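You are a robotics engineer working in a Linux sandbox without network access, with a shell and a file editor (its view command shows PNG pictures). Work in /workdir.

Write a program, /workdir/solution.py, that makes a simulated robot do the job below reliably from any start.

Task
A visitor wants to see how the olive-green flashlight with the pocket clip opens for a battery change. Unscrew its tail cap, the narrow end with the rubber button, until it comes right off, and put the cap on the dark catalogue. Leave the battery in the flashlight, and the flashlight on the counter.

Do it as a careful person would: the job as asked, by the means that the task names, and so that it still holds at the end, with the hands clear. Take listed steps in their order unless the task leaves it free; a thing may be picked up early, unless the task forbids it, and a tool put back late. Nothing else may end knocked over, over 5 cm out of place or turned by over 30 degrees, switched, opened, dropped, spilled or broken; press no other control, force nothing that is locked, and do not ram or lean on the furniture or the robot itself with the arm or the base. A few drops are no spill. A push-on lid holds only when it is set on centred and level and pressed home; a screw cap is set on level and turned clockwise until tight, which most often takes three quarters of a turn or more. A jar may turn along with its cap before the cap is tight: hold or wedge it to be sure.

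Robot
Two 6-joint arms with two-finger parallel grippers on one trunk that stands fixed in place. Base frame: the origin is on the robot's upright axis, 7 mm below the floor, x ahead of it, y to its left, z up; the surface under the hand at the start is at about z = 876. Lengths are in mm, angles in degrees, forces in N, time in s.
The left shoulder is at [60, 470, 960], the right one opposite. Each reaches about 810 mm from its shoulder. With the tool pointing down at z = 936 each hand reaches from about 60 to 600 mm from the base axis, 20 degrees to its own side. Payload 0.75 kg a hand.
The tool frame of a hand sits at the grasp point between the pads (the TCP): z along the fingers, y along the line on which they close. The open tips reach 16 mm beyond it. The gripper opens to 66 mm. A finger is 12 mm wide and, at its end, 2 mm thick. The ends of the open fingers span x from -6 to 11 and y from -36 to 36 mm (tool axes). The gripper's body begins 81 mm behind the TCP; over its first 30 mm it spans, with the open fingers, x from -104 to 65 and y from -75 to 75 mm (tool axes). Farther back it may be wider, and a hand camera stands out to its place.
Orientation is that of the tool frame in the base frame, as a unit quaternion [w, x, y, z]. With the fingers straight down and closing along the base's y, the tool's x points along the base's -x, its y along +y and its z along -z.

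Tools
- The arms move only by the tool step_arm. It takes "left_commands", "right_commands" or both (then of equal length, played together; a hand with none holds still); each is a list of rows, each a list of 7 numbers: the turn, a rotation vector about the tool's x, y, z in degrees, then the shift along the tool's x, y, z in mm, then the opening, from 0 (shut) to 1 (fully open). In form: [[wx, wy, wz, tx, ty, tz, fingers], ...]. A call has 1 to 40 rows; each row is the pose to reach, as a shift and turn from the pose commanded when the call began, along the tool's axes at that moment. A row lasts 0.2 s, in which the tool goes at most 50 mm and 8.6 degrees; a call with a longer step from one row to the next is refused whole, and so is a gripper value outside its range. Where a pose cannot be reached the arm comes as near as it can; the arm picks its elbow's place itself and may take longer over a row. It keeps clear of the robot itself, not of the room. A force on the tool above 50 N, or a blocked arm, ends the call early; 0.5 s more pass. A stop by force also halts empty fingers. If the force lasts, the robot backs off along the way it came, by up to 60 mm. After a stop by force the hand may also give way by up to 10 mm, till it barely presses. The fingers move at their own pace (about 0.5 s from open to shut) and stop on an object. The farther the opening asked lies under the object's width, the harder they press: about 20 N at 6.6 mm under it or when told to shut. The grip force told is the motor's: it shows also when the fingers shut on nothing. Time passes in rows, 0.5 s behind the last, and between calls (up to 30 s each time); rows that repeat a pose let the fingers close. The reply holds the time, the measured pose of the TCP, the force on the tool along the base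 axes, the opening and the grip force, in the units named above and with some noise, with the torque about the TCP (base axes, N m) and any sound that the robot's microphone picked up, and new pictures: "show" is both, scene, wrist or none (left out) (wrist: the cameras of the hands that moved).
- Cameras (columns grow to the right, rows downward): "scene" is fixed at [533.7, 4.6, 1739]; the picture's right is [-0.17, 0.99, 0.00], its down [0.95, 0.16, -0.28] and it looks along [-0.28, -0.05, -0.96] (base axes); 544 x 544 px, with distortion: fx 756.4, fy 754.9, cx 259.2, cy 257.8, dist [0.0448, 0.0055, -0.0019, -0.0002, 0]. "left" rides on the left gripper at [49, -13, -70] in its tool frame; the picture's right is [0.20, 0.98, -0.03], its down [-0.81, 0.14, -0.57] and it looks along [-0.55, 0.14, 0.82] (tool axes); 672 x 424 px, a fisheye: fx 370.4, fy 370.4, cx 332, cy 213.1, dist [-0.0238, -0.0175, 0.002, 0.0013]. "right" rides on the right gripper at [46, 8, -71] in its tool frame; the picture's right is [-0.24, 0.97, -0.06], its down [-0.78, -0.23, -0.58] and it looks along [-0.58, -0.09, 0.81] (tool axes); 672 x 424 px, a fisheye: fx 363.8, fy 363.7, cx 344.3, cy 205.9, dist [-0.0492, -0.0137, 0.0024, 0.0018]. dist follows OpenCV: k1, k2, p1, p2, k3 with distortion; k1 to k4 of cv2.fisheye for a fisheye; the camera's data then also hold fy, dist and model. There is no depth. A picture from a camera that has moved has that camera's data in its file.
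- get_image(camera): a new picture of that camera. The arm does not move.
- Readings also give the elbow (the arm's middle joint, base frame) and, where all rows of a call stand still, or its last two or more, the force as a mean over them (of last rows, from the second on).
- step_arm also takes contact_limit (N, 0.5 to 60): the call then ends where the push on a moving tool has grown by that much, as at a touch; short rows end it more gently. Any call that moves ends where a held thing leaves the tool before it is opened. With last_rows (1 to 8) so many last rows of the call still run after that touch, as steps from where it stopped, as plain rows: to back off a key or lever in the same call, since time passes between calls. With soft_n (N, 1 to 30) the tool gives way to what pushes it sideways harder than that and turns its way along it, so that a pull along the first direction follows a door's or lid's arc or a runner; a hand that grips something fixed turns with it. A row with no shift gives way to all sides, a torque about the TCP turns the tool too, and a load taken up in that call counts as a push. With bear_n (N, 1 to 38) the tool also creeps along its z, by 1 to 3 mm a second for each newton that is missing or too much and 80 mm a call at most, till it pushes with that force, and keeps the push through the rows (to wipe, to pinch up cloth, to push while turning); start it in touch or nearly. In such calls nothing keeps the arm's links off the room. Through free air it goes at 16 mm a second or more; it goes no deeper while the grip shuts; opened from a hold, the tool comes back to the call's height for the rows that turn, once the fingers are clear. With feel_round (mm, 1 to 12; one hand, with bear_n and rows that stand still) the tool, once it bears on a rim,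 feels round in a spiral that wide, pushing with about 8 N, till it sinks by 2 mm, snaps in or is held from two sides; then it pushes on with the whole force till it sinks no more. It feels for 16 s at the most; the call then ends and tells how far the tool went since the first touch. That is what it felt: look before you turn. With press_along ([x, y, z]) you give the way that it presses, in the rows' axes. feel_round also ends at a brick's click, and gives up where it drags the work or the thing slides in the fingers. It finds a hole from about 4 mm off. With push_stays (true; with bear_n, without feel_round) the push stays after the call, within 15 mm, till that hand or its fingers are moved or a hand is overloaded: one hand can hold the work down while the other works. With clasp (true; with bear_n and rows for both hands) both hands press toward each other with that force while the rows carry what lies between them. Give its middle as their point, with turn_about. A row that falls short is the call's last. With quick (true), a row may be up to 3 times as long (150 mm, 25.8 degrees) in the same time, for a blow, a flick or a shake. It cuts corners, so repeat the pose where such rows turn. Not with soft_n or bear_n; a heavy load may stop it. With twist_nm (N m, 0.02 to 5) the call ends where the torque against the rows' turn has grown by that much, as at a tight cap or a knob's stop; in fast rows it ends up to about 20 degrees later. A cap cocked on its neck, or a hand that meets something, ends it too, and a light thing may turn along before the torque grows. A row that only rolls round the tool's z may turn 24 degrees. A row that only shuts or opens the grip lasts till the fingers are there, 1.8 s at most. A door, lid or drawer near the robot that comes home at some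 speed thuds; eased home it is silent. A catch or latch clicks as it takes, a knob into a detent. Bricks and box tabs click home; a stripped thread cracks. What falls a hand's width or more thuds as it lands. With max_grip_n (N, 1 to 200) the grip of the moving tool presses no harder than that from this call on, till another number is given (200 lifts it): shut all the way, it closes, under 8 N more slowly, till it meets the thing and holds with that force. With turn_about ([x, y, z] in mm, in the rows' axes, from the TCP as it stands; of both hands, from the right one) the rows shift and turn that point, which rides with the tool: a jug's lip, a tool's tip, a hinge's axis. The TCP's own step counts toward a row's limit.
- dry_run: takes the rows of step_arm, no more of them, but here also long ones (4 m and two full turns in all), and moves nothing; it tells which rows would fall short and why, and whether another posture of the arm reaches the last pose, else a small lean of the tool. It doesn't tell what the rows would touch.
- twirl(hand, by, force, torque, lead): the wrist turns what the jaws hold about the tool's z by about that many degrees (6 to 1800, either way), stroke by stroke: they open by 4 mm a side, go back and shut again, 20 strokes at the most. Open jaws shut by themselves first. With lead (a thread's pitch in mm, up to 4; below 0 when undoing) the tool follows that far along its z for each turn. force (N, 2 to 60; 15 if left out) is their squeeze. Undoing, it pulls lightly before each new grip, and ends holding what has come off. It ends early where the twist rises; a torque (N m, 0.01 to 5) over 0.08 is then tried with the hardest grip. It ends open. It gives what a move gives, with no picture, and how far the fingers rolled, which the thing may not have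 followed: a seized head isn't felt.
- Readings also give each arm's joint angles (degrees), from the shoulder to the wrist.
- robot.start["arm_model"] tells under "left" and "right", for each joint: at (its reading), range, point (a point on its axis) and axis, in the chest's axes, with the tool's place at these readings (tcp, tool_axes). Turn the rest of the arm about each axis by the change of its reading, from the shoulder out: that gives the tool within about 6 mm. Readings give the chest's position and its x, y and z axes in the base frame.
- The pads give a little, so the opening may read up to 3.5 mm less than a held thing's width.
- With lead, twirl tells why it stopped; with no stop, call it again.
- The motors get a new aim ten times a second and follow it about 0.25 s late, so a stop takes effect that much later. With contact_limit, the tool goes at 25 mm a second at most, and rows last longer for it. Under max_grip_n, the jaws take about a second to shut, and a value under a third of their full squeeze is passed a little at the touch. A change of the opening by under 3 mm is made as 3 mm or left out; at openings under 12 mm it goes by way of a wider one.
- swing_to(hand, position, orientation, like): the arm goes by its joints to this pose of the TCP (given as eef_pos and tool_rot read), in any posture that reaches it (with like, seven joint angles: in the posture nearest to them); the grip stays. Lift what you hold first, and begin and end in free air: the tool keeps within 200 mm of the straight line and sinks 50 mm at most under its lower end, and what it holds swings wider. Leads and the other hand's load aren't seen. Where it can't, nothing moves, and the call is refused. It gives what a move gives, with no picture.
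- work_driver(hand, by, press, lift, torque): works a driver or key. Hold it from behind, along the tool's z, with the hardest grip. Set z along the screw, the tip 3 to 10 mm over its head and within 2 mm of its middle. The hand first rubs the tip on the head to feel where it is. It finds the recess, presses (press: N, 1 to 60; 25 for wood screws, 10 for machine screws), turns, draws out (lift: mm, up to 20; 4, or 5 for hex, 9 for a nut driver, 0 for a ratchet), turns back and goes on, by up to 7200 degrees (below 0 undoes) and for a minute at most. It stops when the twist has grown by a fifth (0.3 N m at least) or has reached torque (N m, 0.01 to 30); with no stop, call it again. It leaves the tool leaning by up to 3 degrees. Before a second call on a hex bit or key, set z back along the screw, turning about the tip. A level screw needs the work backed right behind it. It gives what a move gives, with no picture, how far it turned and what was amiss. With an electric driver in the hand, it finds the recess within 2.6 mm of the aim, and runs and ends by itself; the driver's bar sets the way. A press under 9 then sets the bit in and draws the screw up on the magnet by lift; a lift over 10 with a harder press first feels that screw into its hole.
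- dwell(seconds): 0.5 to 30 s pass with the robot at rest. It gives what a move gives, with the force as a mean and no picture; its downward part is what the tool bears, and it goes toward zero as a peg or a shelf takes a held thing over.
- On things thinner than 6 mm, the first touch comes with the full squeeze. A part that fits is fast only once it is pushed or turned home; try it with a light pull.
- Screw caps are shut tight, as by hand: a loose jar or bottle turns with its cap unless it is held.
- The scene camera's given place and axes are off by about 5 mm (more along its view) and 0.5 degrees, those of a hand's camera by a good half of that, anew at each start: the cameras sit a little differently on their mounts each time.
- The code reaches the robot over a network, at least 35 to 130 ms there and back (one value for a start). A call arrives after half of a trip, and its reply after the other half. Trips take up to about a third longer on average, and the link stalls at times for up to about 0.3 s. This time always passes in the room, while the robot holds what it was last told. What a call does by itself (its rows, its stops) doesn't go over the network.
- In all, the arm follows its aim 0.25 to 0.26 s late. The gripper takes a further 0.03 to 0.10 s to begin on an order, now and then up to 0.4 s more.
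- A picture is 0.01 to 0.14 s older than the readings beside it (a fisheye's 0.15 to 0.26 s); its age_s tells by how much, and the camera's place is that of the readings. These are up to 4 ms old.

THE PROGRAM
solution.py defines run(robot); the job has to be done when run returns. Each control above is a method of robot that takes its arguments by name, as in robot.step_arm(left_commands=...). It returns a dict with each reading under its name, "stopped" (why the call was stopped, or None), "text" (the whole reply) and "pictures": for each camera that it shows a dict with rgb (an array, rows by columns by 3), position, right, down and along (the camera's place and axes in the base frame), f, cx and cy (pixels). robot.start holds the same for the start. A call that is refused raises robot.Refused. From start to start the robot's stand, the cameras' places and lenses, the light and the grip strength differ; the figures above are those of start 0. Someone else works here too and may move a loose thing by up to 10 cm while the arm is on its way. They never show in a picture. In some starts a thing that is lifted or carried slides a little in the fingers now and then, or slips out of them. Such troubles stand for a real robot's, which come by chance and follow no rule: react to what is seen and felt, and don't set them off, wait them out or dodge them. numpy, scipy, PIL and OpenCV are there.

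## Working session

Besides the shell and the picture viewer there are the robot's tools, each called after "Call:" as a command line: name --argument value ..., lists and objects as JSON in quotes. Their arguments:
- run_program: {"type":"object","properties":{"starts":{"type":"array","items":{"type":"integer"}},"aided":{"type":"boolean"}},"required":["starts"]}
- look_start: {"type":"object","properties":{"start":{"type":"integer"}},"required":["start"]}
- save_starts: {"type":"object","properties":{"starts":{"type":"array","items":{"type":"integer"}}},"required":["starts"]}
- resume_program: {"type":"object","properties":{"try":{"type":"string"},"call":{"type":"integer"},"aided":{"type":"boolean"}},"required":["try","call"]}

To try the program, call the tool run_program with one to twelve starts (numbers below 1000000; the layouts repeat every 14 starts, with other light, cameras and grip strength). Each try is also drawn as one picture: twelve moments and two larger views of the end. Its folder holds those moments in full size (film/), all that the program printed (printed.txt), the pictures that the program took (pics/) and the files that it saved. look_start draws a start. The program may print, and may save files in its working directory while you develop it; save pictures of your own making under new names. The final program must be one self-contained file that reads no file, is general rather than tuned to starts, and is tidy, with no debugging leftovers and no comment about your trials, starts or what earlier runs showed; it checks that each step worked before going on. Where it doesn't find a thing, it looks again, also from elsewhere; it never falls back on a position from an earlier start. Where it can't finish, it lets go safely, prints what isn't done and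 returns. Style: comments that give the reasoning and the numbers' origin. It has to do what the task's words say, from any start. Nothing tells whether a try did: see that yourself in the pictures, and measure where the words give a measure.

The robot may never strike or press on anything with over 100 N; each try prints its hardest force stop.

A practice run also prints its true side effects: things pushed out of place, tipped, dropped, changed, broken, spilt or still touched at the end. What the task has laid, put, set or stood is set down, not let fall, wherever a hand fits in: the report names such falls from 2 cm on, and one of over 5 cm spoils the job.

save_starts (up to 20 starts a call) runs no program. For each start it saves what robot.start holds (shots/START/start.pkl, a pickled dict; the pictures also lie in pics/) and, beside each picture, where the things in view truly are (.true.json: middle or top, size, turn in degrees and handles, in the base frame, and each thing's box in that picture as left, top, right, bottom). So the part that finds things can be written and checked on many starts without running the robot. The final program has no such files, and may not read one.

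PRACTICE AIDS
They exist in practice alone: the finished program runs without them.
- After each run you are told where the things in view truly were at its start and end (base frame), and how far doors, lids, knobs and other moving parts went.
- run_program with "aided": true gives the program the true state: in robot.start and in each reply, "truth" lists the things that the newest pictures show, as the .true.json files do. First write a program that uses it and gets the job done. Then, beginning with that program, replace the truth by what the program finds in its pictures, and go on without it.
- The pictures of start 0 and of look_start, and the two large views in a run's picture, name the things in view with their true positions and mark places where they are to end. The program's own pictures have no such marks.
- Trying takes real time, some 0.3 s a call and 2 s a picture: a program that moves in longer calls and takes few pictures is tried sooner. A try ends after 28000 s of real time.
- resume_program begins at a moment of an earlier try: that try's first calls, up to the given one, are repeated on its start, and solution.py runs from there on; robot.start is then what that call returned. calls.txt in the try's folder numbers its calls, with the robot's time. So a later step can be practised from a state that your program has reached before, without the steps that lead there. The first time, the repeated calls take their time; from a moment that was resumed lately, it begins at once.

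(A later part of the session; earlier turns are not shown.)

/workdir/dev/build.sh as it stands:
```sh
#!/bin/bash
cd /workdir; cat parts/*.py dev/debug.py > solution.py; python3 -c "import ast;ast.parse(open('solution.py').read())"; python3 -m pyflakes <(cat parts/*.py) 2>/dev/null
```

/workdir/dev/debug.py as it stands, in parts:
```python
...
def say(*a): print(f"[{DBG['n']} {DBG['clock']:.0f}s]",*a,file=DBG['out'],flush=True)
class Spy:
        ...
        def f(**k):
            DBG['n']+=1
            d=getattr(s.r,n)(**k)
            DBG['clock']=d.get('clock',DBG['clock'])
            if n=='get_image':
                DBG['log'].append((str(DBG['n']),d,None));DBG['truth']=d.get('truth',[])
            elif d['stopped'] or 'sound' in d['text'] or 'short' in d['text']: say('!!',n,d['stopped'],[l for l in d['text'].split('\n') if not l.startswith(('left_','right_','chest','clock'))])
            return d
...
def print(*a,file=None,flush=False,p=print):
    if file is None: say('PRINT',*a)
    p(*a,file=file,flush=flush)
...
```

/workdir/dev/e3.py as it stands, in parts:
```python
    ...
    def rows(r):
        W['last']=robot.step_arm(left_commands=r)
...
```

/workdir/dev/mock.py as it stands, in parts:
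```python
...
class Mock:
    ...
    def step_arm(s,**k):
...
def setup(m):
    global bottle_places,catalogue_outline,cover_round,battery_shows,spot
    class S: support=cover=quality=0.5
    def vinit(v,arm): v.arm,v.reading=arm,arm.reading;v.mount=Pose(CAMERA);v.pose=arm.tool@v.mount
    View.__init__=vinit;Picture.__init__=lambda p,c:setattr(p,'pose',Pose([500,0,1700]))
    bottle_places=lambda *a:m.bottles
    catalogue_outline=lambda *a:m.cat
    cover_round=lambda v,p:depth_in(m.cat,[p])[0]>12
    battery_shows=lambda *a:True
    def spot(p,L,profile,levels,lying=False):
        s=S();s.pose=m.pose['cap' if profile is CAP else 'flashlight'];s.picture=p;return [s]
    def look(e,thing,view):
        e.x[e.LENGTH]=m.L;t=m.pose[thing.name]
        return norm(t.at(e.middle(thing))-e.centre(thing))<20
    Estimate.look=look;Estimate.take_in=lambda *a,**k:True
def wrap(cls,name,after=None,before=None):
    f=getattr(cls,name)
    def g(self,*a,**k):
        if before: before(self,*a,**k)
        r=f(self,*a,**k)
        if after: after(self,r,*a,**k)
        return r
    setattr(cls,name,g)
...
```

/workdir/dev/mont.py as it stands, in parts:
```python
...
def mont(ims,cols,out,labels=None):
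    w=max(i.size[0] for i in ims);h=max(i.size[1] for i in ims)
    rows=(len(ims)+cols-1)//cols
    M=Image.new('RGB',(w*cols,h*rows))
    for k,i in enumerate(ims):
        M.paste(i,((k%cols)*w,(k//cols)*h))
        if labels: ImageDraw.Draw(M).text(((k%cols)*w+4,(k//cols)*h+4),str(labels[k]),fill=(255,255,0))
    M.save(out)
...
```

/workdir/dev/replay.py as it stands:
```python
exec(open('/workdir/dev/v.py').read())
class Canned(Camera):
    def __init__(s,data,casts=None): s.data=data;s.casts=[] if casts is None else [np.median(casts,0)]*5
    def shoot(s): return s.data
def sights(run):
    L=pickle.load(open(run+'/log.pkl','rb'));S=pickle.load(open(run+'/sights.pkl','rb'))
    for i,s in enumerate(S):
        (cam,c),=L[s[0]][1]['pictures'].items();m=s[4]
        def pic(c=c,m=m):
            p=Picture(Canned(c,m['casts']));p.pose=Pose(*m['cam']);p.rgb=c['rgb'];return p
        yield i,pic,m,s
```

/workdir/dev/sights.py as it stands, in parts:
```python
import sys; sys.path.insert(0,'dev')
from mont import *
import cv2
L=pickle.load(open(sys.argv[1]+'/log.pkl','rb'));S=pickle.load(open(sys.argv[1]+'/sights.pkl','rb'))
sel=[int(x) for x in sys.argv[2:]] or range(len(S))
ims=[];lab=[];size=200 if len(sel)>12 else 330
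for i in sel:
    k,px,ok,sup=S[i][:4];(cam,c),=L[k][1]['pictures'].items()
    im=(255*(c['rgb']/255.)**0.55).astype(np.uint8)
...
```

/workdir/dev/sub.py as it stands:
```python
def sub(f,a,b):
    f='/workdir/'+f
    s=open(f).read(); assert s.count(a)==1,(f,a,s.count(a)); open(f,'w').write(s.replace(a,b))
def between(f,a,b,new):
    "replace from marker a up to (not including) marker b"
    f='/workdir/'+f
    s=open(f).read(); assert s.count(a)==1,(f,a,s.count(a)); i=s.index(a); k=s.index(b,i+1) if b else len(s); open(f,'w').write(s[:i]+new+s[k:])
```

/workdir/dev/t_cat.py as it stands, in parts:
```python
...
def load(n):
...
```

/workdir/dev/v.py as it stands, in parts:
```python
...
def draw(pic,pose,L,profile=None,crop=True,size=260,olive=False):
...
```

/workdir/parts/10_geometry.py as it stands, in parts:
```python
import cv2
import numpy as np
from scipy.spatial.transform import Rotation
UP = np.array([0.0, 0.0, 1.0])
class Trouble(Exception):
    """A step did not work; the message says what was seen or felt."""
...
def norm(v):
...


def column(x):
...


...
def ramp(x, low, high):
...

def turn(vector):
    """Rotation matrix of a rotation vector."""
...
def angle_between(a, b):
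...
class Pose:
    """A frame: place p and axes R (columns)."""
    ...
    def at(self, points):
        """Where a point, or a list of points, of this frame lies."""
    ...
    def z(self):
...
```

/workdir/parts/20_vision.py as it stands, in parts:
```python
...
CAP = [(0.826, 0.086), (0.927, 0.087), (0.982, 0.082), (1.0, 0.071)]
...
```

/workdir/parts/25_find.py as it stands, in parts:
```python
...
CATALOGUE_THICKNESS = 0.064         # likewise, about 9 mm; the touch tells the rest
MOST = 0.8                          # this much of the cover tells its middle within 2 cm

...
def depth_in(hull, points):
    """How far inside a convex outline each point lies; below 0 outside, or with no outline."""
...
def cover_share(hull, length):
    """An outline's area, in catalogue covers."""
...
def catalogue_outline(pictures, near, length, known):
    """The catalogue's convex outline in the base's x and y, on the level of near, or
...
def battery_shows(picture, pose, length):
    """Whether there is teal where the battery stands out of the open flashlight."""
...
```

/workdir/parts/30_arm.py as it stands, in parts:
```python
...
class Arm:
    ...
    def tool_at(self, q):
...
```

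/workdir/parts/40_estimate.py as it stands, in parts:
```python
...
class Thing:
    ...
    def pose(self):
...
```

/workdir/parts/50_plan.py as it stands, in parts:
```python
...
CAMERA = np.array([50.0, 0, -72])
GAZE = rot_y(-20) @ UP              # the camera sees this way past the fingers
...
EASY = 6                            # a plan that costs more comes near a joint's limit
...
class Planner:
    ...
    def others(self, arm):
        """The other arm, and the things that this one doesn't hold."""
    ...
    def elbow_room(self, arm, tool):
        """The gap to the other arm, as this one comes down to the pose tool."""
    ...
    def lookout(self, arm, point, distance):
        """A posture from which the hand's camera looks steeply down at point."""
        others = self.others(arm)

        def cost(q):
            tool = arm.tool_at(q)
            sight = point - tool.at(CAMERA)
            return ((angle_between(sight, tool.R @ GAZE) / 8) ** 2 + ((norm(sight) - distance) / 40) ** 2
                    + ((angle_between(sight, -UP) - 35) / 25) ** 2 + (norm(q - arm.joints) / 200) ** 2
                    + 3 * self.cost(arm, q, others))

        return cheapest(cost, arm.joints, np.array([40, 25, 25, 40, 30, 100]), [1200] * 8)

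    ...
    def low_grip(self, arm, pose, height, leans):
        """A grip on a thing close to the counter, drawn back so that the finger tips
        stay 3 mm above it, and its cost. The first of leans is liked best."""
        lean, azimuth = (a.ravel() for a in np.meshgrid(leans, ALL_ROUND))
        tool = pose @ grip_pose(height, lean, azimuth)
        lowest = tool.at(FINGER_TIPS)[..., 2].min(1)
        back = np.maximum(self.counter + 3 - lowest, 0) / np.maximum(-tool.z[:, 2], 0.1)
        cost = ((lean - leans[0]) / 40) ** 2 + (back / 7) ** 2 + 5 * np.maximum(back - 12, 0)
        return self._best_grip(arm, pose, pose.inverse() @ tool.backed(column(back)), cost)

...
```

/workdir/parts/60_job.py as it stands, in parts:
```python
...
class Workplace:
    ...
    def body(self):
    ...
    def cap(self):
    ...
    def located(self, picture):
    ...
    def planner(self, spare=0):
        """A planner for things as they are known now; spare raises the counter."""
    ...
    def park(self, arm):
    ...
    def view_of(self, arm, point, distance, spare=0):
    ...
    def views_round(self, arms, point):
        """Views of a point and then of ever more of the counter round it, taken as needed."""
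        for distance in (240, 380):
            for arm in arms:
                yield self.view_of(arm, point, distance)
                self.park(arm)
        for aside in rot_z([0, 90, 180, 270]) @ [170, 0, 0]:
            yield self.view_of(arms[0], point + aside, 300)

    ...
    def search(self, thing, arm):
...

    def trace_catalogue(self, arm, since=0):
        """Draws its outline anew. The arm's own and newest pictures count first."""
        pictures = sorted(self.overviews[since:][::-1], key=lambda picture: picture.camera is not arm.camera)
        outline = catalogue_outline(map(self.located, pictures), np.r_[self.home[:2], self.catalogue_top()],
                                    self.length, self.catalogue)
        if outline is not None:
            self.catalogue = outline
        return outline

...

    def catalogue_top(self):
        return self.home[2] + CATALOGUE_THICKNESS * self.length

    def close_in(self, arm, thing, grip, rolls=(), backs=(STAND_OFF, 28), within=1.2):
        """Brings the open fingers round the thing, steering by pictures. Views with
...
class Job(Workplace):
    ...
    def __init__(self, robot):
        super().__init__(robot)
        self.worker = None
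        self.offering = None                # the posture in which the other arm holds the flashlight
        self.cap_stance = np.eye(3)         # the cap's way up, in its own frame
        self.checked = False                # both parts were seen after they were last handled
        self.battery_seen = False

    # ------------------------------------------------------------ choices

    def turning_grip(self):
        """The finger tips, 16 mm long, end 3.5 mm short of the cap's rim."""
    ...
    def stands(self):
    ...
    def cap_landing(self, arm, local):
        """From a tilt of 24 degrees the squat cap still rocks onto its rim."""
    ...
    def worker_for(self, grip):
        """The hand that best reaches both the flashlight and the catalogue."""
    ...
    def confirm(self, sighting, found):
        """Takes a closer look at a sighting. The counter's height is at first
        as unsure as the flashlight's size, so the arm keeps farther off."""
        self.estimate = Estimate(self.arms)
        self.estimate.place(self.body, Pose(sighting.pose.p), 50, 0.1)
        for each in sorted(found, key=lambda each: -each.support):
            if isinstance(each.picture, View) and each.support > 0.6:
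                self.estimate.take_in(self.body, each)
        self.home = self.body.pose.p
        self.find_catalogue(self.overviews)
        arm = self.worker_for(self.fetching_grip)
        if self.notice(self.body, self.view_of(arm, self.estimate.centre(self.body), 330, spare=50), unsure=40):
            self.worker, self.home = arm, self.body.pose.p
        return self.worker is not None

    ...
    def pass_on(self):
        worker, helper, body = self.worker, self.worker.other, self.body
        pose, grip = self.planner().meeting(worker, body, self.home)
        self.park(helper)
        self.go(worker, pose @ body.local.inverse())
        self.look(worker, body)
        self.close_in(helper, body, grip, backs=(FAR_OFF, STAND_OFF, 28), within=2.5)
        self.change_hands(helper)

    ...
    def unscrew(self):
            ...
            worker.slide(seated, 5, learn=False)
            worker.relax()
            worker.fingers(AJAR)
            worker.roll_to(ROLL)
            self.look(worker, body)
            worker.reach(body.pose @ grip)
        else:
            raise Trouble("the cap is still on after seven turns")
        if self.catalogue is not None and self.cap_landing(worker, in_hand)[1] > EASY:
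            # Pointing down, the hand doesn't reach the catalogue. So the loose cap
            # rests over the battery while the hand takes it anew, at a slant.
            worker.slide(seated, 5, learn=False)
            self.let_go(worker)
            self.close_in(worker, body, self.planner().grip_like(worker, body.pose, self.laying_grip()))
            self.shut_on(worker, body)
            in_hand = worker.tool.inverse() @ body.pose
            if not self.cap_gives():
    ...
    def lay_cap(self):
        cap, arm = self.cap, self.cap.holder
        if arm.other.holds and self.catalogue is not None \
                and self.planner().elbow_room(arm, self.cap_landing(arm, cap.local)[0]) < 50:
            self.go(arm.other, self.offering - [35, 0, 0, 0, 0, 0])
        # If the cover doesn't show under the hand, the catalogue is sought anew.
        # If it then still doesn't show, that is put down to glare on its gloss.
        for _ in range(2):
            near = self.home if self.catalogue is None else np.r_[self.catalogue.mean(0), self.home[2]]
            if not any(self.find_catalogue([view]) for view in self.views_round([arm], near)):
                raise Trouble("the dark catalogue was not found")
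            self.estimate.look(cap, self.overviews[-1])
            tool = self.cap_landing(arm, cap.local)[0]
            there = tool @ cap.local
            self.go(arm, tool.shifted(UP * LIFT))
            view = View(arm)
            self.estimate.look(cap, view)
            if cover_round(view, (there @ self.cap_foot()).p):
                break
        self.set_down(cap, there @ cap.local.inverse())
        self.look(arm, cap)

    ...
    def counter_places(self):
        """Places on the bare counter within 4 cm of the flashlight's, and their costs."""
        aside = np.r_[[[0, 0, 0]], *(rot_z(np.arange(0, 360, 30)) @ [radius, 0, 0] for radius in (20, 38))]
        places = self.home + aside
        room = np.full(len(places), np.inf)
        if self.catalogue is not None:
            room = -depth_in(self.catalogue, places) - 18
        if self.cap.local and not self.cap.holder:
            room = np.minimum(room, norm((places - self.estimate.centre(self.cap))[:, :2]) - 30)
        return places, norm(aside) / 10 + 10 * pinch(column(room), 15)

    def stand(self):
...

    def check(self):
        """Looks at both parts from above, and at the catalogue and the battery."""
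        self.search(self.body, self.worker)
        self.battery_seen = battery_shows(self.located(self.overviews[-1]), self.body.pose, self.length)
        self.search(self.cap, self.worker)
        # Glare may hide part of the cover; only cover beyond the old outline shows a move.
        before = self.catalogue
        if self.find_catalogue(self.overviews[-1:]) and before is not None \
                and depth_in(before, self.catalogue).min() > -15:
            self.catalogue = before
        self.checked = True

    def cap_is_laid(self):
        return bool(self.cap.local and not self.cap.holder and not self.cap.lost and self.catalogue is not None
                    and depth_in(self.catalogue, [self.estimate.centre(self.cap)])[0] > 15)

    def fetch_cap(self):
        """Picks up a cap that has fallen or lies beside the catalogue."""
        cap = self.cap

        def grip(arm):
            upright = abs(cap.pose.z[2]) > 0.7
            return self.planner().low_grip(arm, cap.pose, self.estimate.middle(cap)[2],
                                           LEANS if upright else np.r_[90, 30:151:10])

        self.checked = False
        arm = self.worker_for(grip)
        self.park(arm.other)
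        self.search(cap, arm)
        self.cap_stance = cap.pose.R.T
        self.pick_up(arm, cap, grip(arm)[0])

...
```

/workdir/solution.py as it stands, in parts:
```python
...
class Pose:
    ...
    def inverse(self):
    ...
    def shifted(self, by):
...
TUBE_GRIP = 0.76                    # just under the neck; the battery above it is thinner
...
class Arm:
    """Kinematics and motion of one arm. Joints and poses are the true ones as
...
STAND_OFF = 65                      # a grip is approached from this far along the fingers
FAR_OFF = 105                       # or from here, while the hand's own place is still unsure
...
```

```bash
cd /workdir && python - <<'E'
exec(open('dev/sub.py').read())
F='parts/25_find.py';J='parts/60_job.py';P='parts/50_plan.py';V='parts/20_vision.py'
between(J,'    def trace_catalogue(','    def catalogue_top(','''    def trace_catalogue(self, camera, since=0):
        """Its outline by the overviews from this one on; the camera's own and newest go first."""
        pictures = sorted(self.overviews[since:][::-1], key=lambda picture: picture.camera is not camera)
        return catalogue_outline(map(self.located, pictures), np.r_[self.home[:2], self.catalogue_top()],
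                                 self.length, self.catalogue)

    def find_catalogue(self, arms):
        """Looks till a new view shows some of the catalogue, and all views together most of it."""
        since, found = len(self.overviews), False
        near = self.home if self.catalogue is None else np.r_[self.catalogue.mean(0), self.home[2]]
        for view in self.views_round(arms, near):
            if self.trace_catalogue(view.camera, since) is not None:
                found, self.catalogue = True, self.trace_catalogue(view.camera)
                if cover_share(self.catalogue, self.length) > MOST:
                    break
        if not found:
            raise Trouble("the dark catalogue was not found")

''')
sub(J,'''                yield self.view_of(arm, point, distance)
                self.park(arm)
''','''                yield self.view_of(arm, point, distance)
                if arm.other in arms:
                    self.park(arm)
''')
sub(J,'''        self.find_catalogue(self.overviews)
        arm = self.worker_for(self.fetching_grip)
''','''        self.catalogue = self.trace_catalogue(sighting.picture.camera)
        arm = self.worker_for(self.fetching_grip)
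''')
sub(J,'''        self.checked = False
        for _ in range(2):
            looker = self.worker
''','''        self.checked = False
        if cover_share(self.catalogue, self.length) < MOST / 2:
            self.find_catalogue([self.worker])
        for _ in range(2):
            looker = self.worker
''')
sub(J,'''        self.find_catalogue(self.overviews)

    def pick_up''','''        # By now the hand's camera is known well, and with it what its pictures show.
        if (outline := self.trace_catalogue(self.worker.camera)) is not None:
            self.catalogue = outline

    def pick_up''')
sub(J,'''        if self.catalogue is not None and self.cap_landing(worker, in_hand)[1] > EASY:''','''        if self.cap_landing(worker, in_hand)[1] > EASY:''')
sub(J,'''        if arm.other.holds and self.catalogue is not None \\
                and self.planner().elbow_room(arm, self.cap_landing(arm, cap.local)[0]) < 50:''','''        if arm.other.holds and self.planner().elbow_room(arm, self.cap_landing(arm, cap.local)[0]) < 50:''')
sub(J,'''            near = self.home if self.catalogue is None else np.r_[self.catalogue.mean(0), self.home[2]]
            if not any(self.find_catalogue([view]) for view in self.views_round([arm], near)):
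                raise Trouble("the dark catalogue was not found")
''','''            self.find_catalogue([arm])
''')
sub(J,'''        room = np.full(len(places), np.inf)
        if self.catalogue is not None:
            room = -depth_in(self.catalogue, places) - 18
''','''        room = -depth_in(self.catalogue, places) - 18
''')
between(J,'    def check(self):','    def fetch_cap(','''    def check(self):
        """Looks at both parts from above, and at the battery and the catalogue."""
        worker, since = self.worker, len(self.overviews)
        self.search(self.body, worker)
        self.battery_seen = battery_shows(self.located(self.overviews[-1]), self.body.pose, self.length)
        self.search(self.cap, worker)
        # More views are taken while glare leaves in doubt what the cap stands on.
        centre = self.estimate.centre(self.cap)
        for _ in itertools.chain([None], self.views_round([worker], centre)):
            seen = self.trace_catalogue(worker.camera, since)
            if depth_in(seen, [centre])[0] > CAP_MARGIN or cover_share(seen, self.length) > MOST:
                self.catalogue = self.trace_catalogue(worker.camera)
                break
        self.checked = True

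    def cap_is_laid(self):
        return bool(self.cap.local and not self.cap.holder and not self.cap.lost
                    and depth_in(self.catalogue, [self.estimate.centre(self.cap)])[0] > CAP_MARGIN)

''')
sub(F,"MOST = 0.8 ","CAP_MARGIN = 15                     # a little more than the cap's radius\nMOST = 0.8 ")
sub('parts/10_geometry.py',"import cv2\n","import itertools\n\nimport cv2\n")
sub(P,'''        others = self.others(arm)

        def cost(q):
            tool = arm.tool_at(q)
            sight = point - tool.at(CAMERA)
            return ((angle_between(sight, tool.R @ GAZE) / 8) ** 2 + ((norm(sight) - distance) / 40) ** 2
''','''        others = self.others(arm)
        # Shut fingers hide the picture's middle, and leave its upper corners free.
        gazes = turn(column([-22, 22] if arm.holds else [0]) * [1, 0, 0]) @ GAZE

        def cost(q):
            tool = arm.tool_at(q)
            sight = point - tool.at(CAMERA)
            aside = np.min([angle_between(sight, tool.R @ gaze) for gaze in gazes], axis=0)
            return ((aside / 8) ** 2 + ((norm(sight) - distance) / 40) ** 2
''')
sub(P,'''        """A grip on a thing close to the counter, drawn back so that the finger tips
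        stay 3 mm above it, and its cost. The first of leans is liked best."""''','''        """A grip on a low thing, drawn back so that the finger tips stay 4 mm above
        what it lies on, and its cost. The first of leans is liked best."""''')
sub(P,'''        back = np.maximum(self.counter + 3 - lowest, 0) / np.maximum(-tool.z[:, 2], 0.1)
''','''        ground = pose.at(UP * height)[2] - CAP[1][1] * self.length
        back = np.maximum(ground + 4 - lowest, 0) / np.maximum(-tool.z[:, 2], 0.1)
''')
E
python dev/sights.py runs/026_start2003 4 5 6 7 8 9 10 11 23 24 25 26 && cp dev/m0.png dev/m1.png; python dev/sights.py runs/026_start2005 18 19 20 21;  grep -E 'see#(18|19|20|21) |fingers . 0' runs/026_start2005/dbg.txt
```

```text
[41 71s]   fingers l 0 -> 26.4 F [-12.9 7.8 -3.4]
[59 104s]   fingers r 0 -> 28.1 F [-14.5 -17.2 -4.8]
[78 142s]   fingers l 0 -> 25.3 F [4.2 -4.4 0.8]
[91 174s]   fingers l 0 -> 25.2 F [-6.2 7 -3.6]
[103 205s]   fingers l 0 -> 25.2 F [2.1 -0.4 9.4]
[113 234s]   see#18 l fla ok0 0.74/0.71 inn [3 2 -2 0 0] L 146.6 tilt 34 err [-4 5 0] 35
[115 237s]   see#19 l fla ok0 0.89/0.74 inn [0 1 1 0 0] L 146.6 tilt 34 err [-4 5 0] 35
[121 246s]   fingers l 0 -> 24.7 F [-2.1 0.4 2.3]
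[125 252s]   see#20 l fla NO0 0.00/0.40 inn [-1 0 2 0 1] L 146.6 tilt 34 err [-4 5 0] 34
[128 262s]   see#21 l cap ok0 0.95/0.95 inn [-1 1 1 -1 0] L 146.7 tilt 88 err [-4 2 -3] 89
[165 324s]   fingers l 0 -> 26.2 F [11 -6.8 4]
```

View /workdir/dev/m1.png

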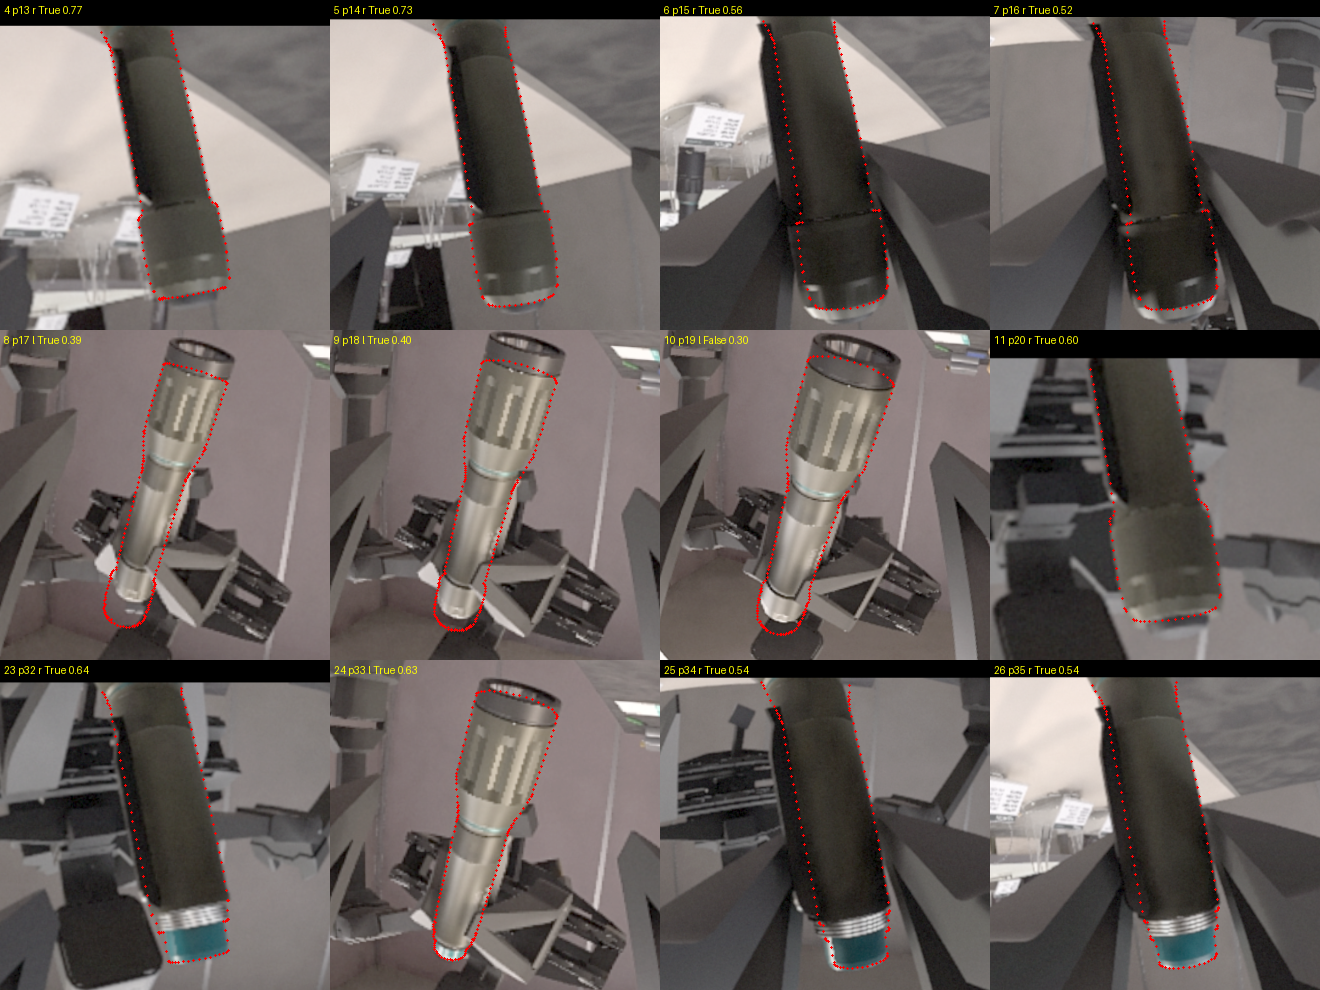

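View /workdir/dev/m0.png

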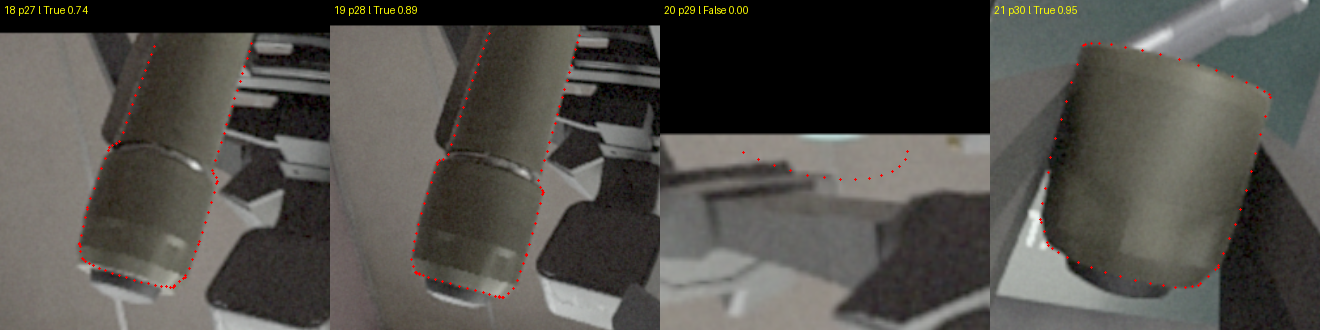

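```bash
cd /workdir && cat dev/t_replay.py; cat > dev/t_glare.py <<'E'
exec(open('/workdir/dev/replay.py').read())
ims=[];lab=[];rows=[]
for run in sorted(glob.glob('runs/02[456]*')):
    S=list(sights(run));L=pickle.load(open(run+'/log.pkl','rb'))
    cams=[list(L[s[3][0]][1]['pictures'])[0] for s in S];w=max(set(cams),key=cams.count)
    for (i,pic,m,s),c in zip(S,cams):
        if c!=w and m['held']: rows.append((s[3],run,i,pic,m))
rows.sort(key=lambda r:r[0]);print([round(r[0],2) for r in rows])
for sup,run,i,pic,m in rows[:8]:
    p=pic();pose=Pose(*m['fit']);pr=globals()[m['profile']]
    ims+=[draw(p,pose,m['length'],pr),draw(p,pose,m['length'],pr,olive=True)]
    p.olive=(ramp(p.yellow,0.05,0.13)*ramp(p.light,230,170)*ramp(p.green+0.3*p.yellow,-0.035,0.005)*ramp(p.green,0.25,0.15))
    ims+=[draw(p,pose,m['length'],pr,olive=True)];lab+=[f'{run[14:]} {i} {sup:.2f}','','']
mont(ims,6,'dev/m0.png',lab)
E
python dev/t_glare.py
```

```text
exec(open('/workdir/dev/replay.py').read())
Q={}
for run in sys.argv[1:]:
    for i,pic,m,s in sights(run):
        p=pic();g=Pose(*m['guess']);prof=globals()[m['profile']]
        F=[Sighting(p,g,m['doubt']+sl**2*np.eye(5),m['length'],prof) for sl in(0,4,12)]
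        sc=[f.quality-t if f.sound else -1 for f,t in zip(F,(0,.08,.2))];k=int(np.argmax(sc));d=displacement(g,F[k].middle,F[k].pose)
        Q.setdefault((m['profile'],'own' if m['own'] else 'other' if m['held'] else 'free'),[]).append((F[0].support,F[0].cover))
        if k or sc[0]<0 or (i>2 and np.abs(d).max()>5): print(run[5:],i,m['profile'],'lvl',k if max(sc)>0 else 'NONE',[f'{f.support:.2f}/{f.cover:.2f}' for f in F],d.round(),np.sqrt(np.diag(F[k].doubt)).round(1))
for k,v in sorted(Q.items()): print(k,len(v),'support',(np.percentile(v,[0,20,50],axis=0).T*100).round())
[0.3, 0.38, 0.38, 0.39, 0.39, 0.4, 0.42, 0.42, 0.42, 0.43, 0.43, 0.44, 0.44, 0.44, 0.44, 0.45, 0.46, 0.46, 0.46, 0.47, 0.47, 0.47, 0.48, 0.49, 0.5, 0.51, 0.51, 0.51, 0.51, 0.51, 0.51, 0.52, 0.52, 0.52, 0.53, 0.53, 0.53, 0.53, 0.53, 0.53, 0.54, 0.54, 0.54, 0.54, 0.54, 0.54, 0.54, 0.55, 0.55, 0.55, 0.55, 0.56, 0.56, 0.56, 0.57, 0.57, 0.57, 0.58, 0.59, 0.59, 0.59, 0.6, 0.6, 0.6, 0.6, 0.6, 0.61, 0.61, 0.61, 0.61, 0.61, 0.61, 0.62, 0.62, 0.62, 0.62, 0.62, 0.63, 0.63, 0.63, 0.63, 0.63, 0.64, 0.64, 0.64, 0.64, 0.64, 0.65, 0.65, 0.65, 0.66, 0.66, 0.66, 0.67, 0.67, 0.67, 0.68, 0.68, 0.68, 0.68, 0.69, 0.69, 0.69, 0.69, 0.7, 0.7, 0.7, 0.7, 0.71, 0.71, 0.72, 0.72, 0.72, 0.72, 0.73, 0.75]
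```

View /workdir/dev/m0.png

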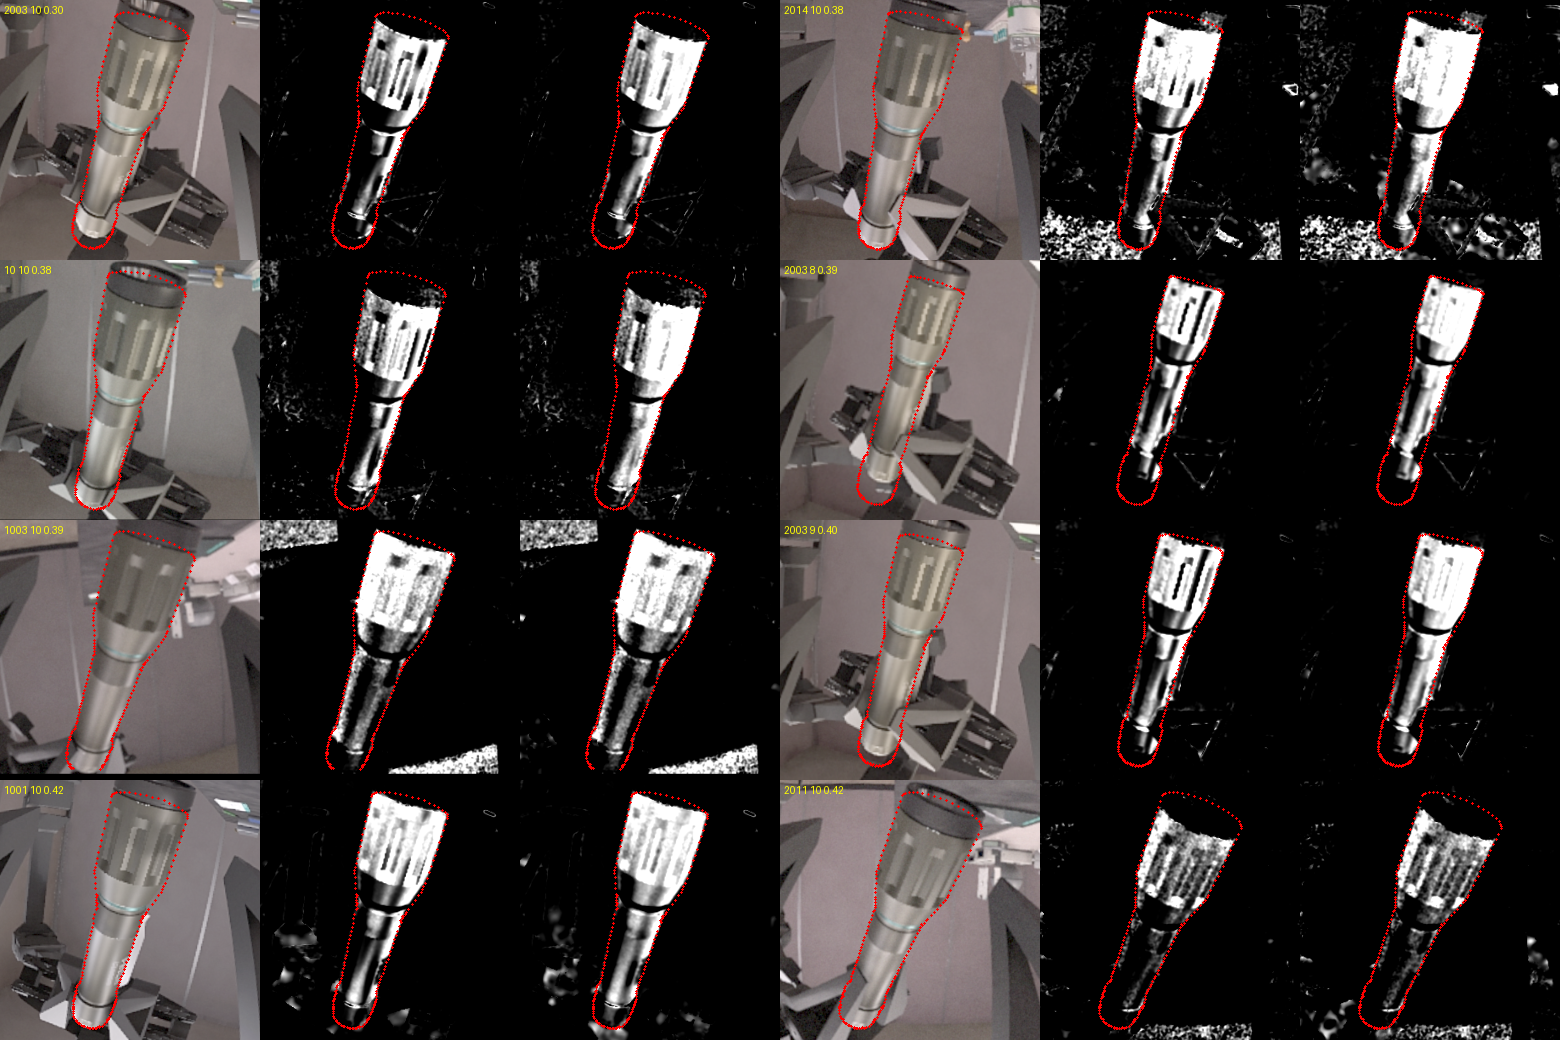

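```bash
cd /workdir && python - <<'E'
exec(open('dev/sub.py').read())
J='parts/60_job.py'
sub(J,"self.close_in(helper, body, grip, backs=(FAR_OFF, STAND_OFF, 28), within=2.5)","self.close_in(helper, body, grip, rolls=(-80, 80), backs=(FAR_OFF, STAND_OFF, 28), within=2.5)")
sub(J,'''        # By now the hand's camera is known well''','''        if self.stands() and body.local.inverse().p[2] > TUBE_GRIP * self.length + 18:
            self.stand()
            raise Trouble("the flashlight slid too far in the fingers to be carried")
        # By now the hand's camera is known well''')
M='dev/mock.py'
sub(M,"def vinit(v,arm): v.arm,","def vinit(v,arm): v.camera=arm.camera;v.arm,")
sub(M,"Picture.__init__=lambda p,c:setattr(p,'pose',Pose([500,0,1700]))","Picture.__init__=lambda p,c:vars(p).update(pose=Pose([500,0,1700]),camera=c)")
E
cat > dev/hack.py <<'E'

# ======== dev only: injected faults, chosen by the scene camera's f
HACK=dict(event=None,step=None)
for _n in 'fetch pass_on unscrew lay_cap take_back stand set_down fetch_cap check recover'.split():
    wrap(Job,_n,None,lambda j,*a,_n=_n,**k: HACK.update(step=_n,job=j))
def _drop(arm):
    say('** DROP',arm.tool.p,arm.tool.z)
    arm.robot.step_arm(**{arm.side+'_commands':[[0]*6+[0.8]]*4+[[0]*7]*4})
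_play0=Arm._play
def _play(arm,aims):
    ev,j=HACK['event'],HACK.get('job')
    if ev and ev[0]=='drop' and arm.holds and HACK['step']==ev[1]:
        thing=j.cap if j.cap.holder is arm else j.body
        if thing.holder is arm:
            h=(arm.tool_at(aims+arm.offset)@thing.local).at(UP*thing.profile[0][0]*j.length)[:,2]-j.home[2]
            hit=np.flatnonzero(h>ev[2] if ev[2]>0 else h<-ev[2])
            if len(hit):
                HACK['event']=None;_play0(arm,aims[:hit[0]+1]);_drop(arm);aims=aims[hit[0]:hit[0]+1] if ev[3] else aims[hit[0]:]
    _play0(arm,aims)
Arm._play=_play
def _moved(j,arm,thing,grip):
    ev=HACK['event']
    if ev and ev[0]=='move':
        HACK['event']=None;say('** MOVE');thing.local=thing.local.shifted(ev[1]);j.home=j.home+ev[1]
wrap(Job,'pick_up',None,_moved)
def _movedcat(j):
    ev=HACK['event']
    if ev and ev[0]=='cat':
        HACK['event']=None;say('** MOVE CAT');j.catalogue=j.catalogue+ev[1][:2]
        for p in j.overviews: p.shift=np.array(ev[1])
wrap(Job,'lay_cap',None,_movedcat)
def _fa(picture,centre,*a,f=from_above):
    s=getattr(picture,'shift',0);r=f(picture,centre-s,*a);return (r[0]+s,)+r[1:]
from_above=_fa
_run1=run
def run(robot):
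    HACK['event']=EVENTS.get(round(robot.start['pictures']['scene']['f'],1));say('event',HACK['event'])
    _run1(robot)
E
cat > dev/hackbuild.py <<'E'
import sys,pickle,os
ev=eval(sys.argv[1])
E={round(pickle.load(open(f'/workdir/shots/{n}/start.pkl','rb'))['pictures']['scene']['f'],1):e for n,e in ev.items()}
assert len(E)==len(ev)
os.system('/workdir/dev/build.sh')
open('/workdir/solution.py','a').write(f'\nEVENTS={E}\n'+open('/workdir/dev/hack.py').read())
E
cat >> dev/debug.py <<'E'
wrap(Workplace,'trace_catalogue',lambda j,r,c,since=0: say('  trace',c.name,since,*(() if r is None else (r.mean(0).round(),f'{cover_share(r,j.length):.2f}'))))
E
export OMP_NUM_THREADS=1; python dev/mock.py 0 3 5 0:pass_on 4:lay_cap 9:stand 2>&1 | cut -c1-600; ls shots
```

```text
== 0 FETCH PASS_ON [meet [396 -102 1006] tilt 21] UNSCREW [land r 1.2 lean 0] LAY_CAP [land r 1.2 lean 0] [land r 1.2 lean 0] TAKE_BACK STAND [land r 0.2 lean 20] CHECK Done.
   calls 109 12s cap depth [66] body [489 -45 882] [0 0 100]
== 3 FETCH PASS_ON [meet [351 76 1104] tilt 34] UNSCREW [land l 189.1 lean 24] LAY_CAP [land l 41.7 lean 50] [land l 31.4 lean 50] TAKE_BACK STAND [land l 1.4 lean 45] CHECK Done.
   calls 121 12s cap depth [68] body [594 117 992] [0 0 100]
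== 5 FETCH PASS_ON [meet [329 -118 1109] tilt 34] UNSCREW [land r 1.6 lean 0] LAY_CAP [land r 1.6 lean 0] [land r 1.2 lean 0] TAKE_BACK STAND [land r 0.4 lean 10] <gap 14> CHECK Done.
   calls 110 11s cap depth [75] body [147 -840 994] [0 0 100]
== 0:pass_on FETCH PASS_ON [meet [396 -102 1006] tilt 21]    ** drop flashlight [346 -150 888] [85 53 0]
Mishap: the right hand has lost what it held.
RECOVER FETCH PASS_ON [meet [391 -68 1008] tilt 22] UNSCREW [land r 1.2 lean 0] LAY_CAP [land r 1.2 lean 0] [land r 1.2 lean 0] TAKE_BACK STAND [land r 0.5 lean 20] CHECK Done.
   calls 119 13s cap depth [66] body [489 -45 881] [0 0 100]
== 4:lay_cap FETCH PASS_ON [meet [316 111 1111] tilt 35] UNSCREW [land l 1.3 lean 0] LAY_CAP [land l 1.3 lean 0]    ** drop cap [516 509 1006] [19 -98 0]
Mishap: the left hand has lost what it held.
RECOVER TAKE_BACK STAND [land l 0.2 lean 10] CHECK Done.
   calls 95 9s cap depth [28] body [421 761 1000] [0 0 100]
== 9:stand FETCH PASS_ON [meet [332 -104 1113] tilt 35] UNSCREW [land r 1.4 lean 0] LAY_CAP [land r 1.4 lean 0] [land r 1.3 lean 0] TAKE_BACK STAND [land r 0.2 lean 15]    ** drop flashlight [555 -505 1007] [47 88 0]
Mishap: the right hand has lost what it held.
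RECOVER Mishap: the right arm stopped (short of its aim).
RECOVER CHECK FETCH [grip r 13.2 lean 75 back 11] [grip r 13.2 lean 75 back 11] STAND [land r 7.0 lean 75] CHECK Done.
   calls 128 12s cap depth [80] body [540 -502 1000] [2 0 100]
0
1
10
1000
1001
1002
1003
1004
1005
1006
1007
1008
1009
1010
1011
1012
1013
11
12
13
14
15
16
17
18
19
2
20
22
25
28
29
3
30
31
32
34
35
36
37
38
39
4
40
41
47
5
50000
50001
50002
50003
50004
50005
6
61
7
75
8
89
9
```

```bash
cd /workdir && python dev/hackbuild.py "{14:('drop','pass_on',65,1),16:('drop','pass_on',65,1),15:('drop','pass_on',65,1),18:('drop','lay_cap',-90,1),19:('move',[60,60,0]),28:('cat',[-30,-95,0]),20:('drop','stand',-50,1),35:('move',[-25,25,0])}" && tail -3 solution.py
```

```text
Traceback (most recent call last):
  File "/workdir/dev/hackbuild.py", line 4, in <module>
    assert len(E)==len(ev)
           ^^^^^^^^^^^^^^^
AssertionError
```

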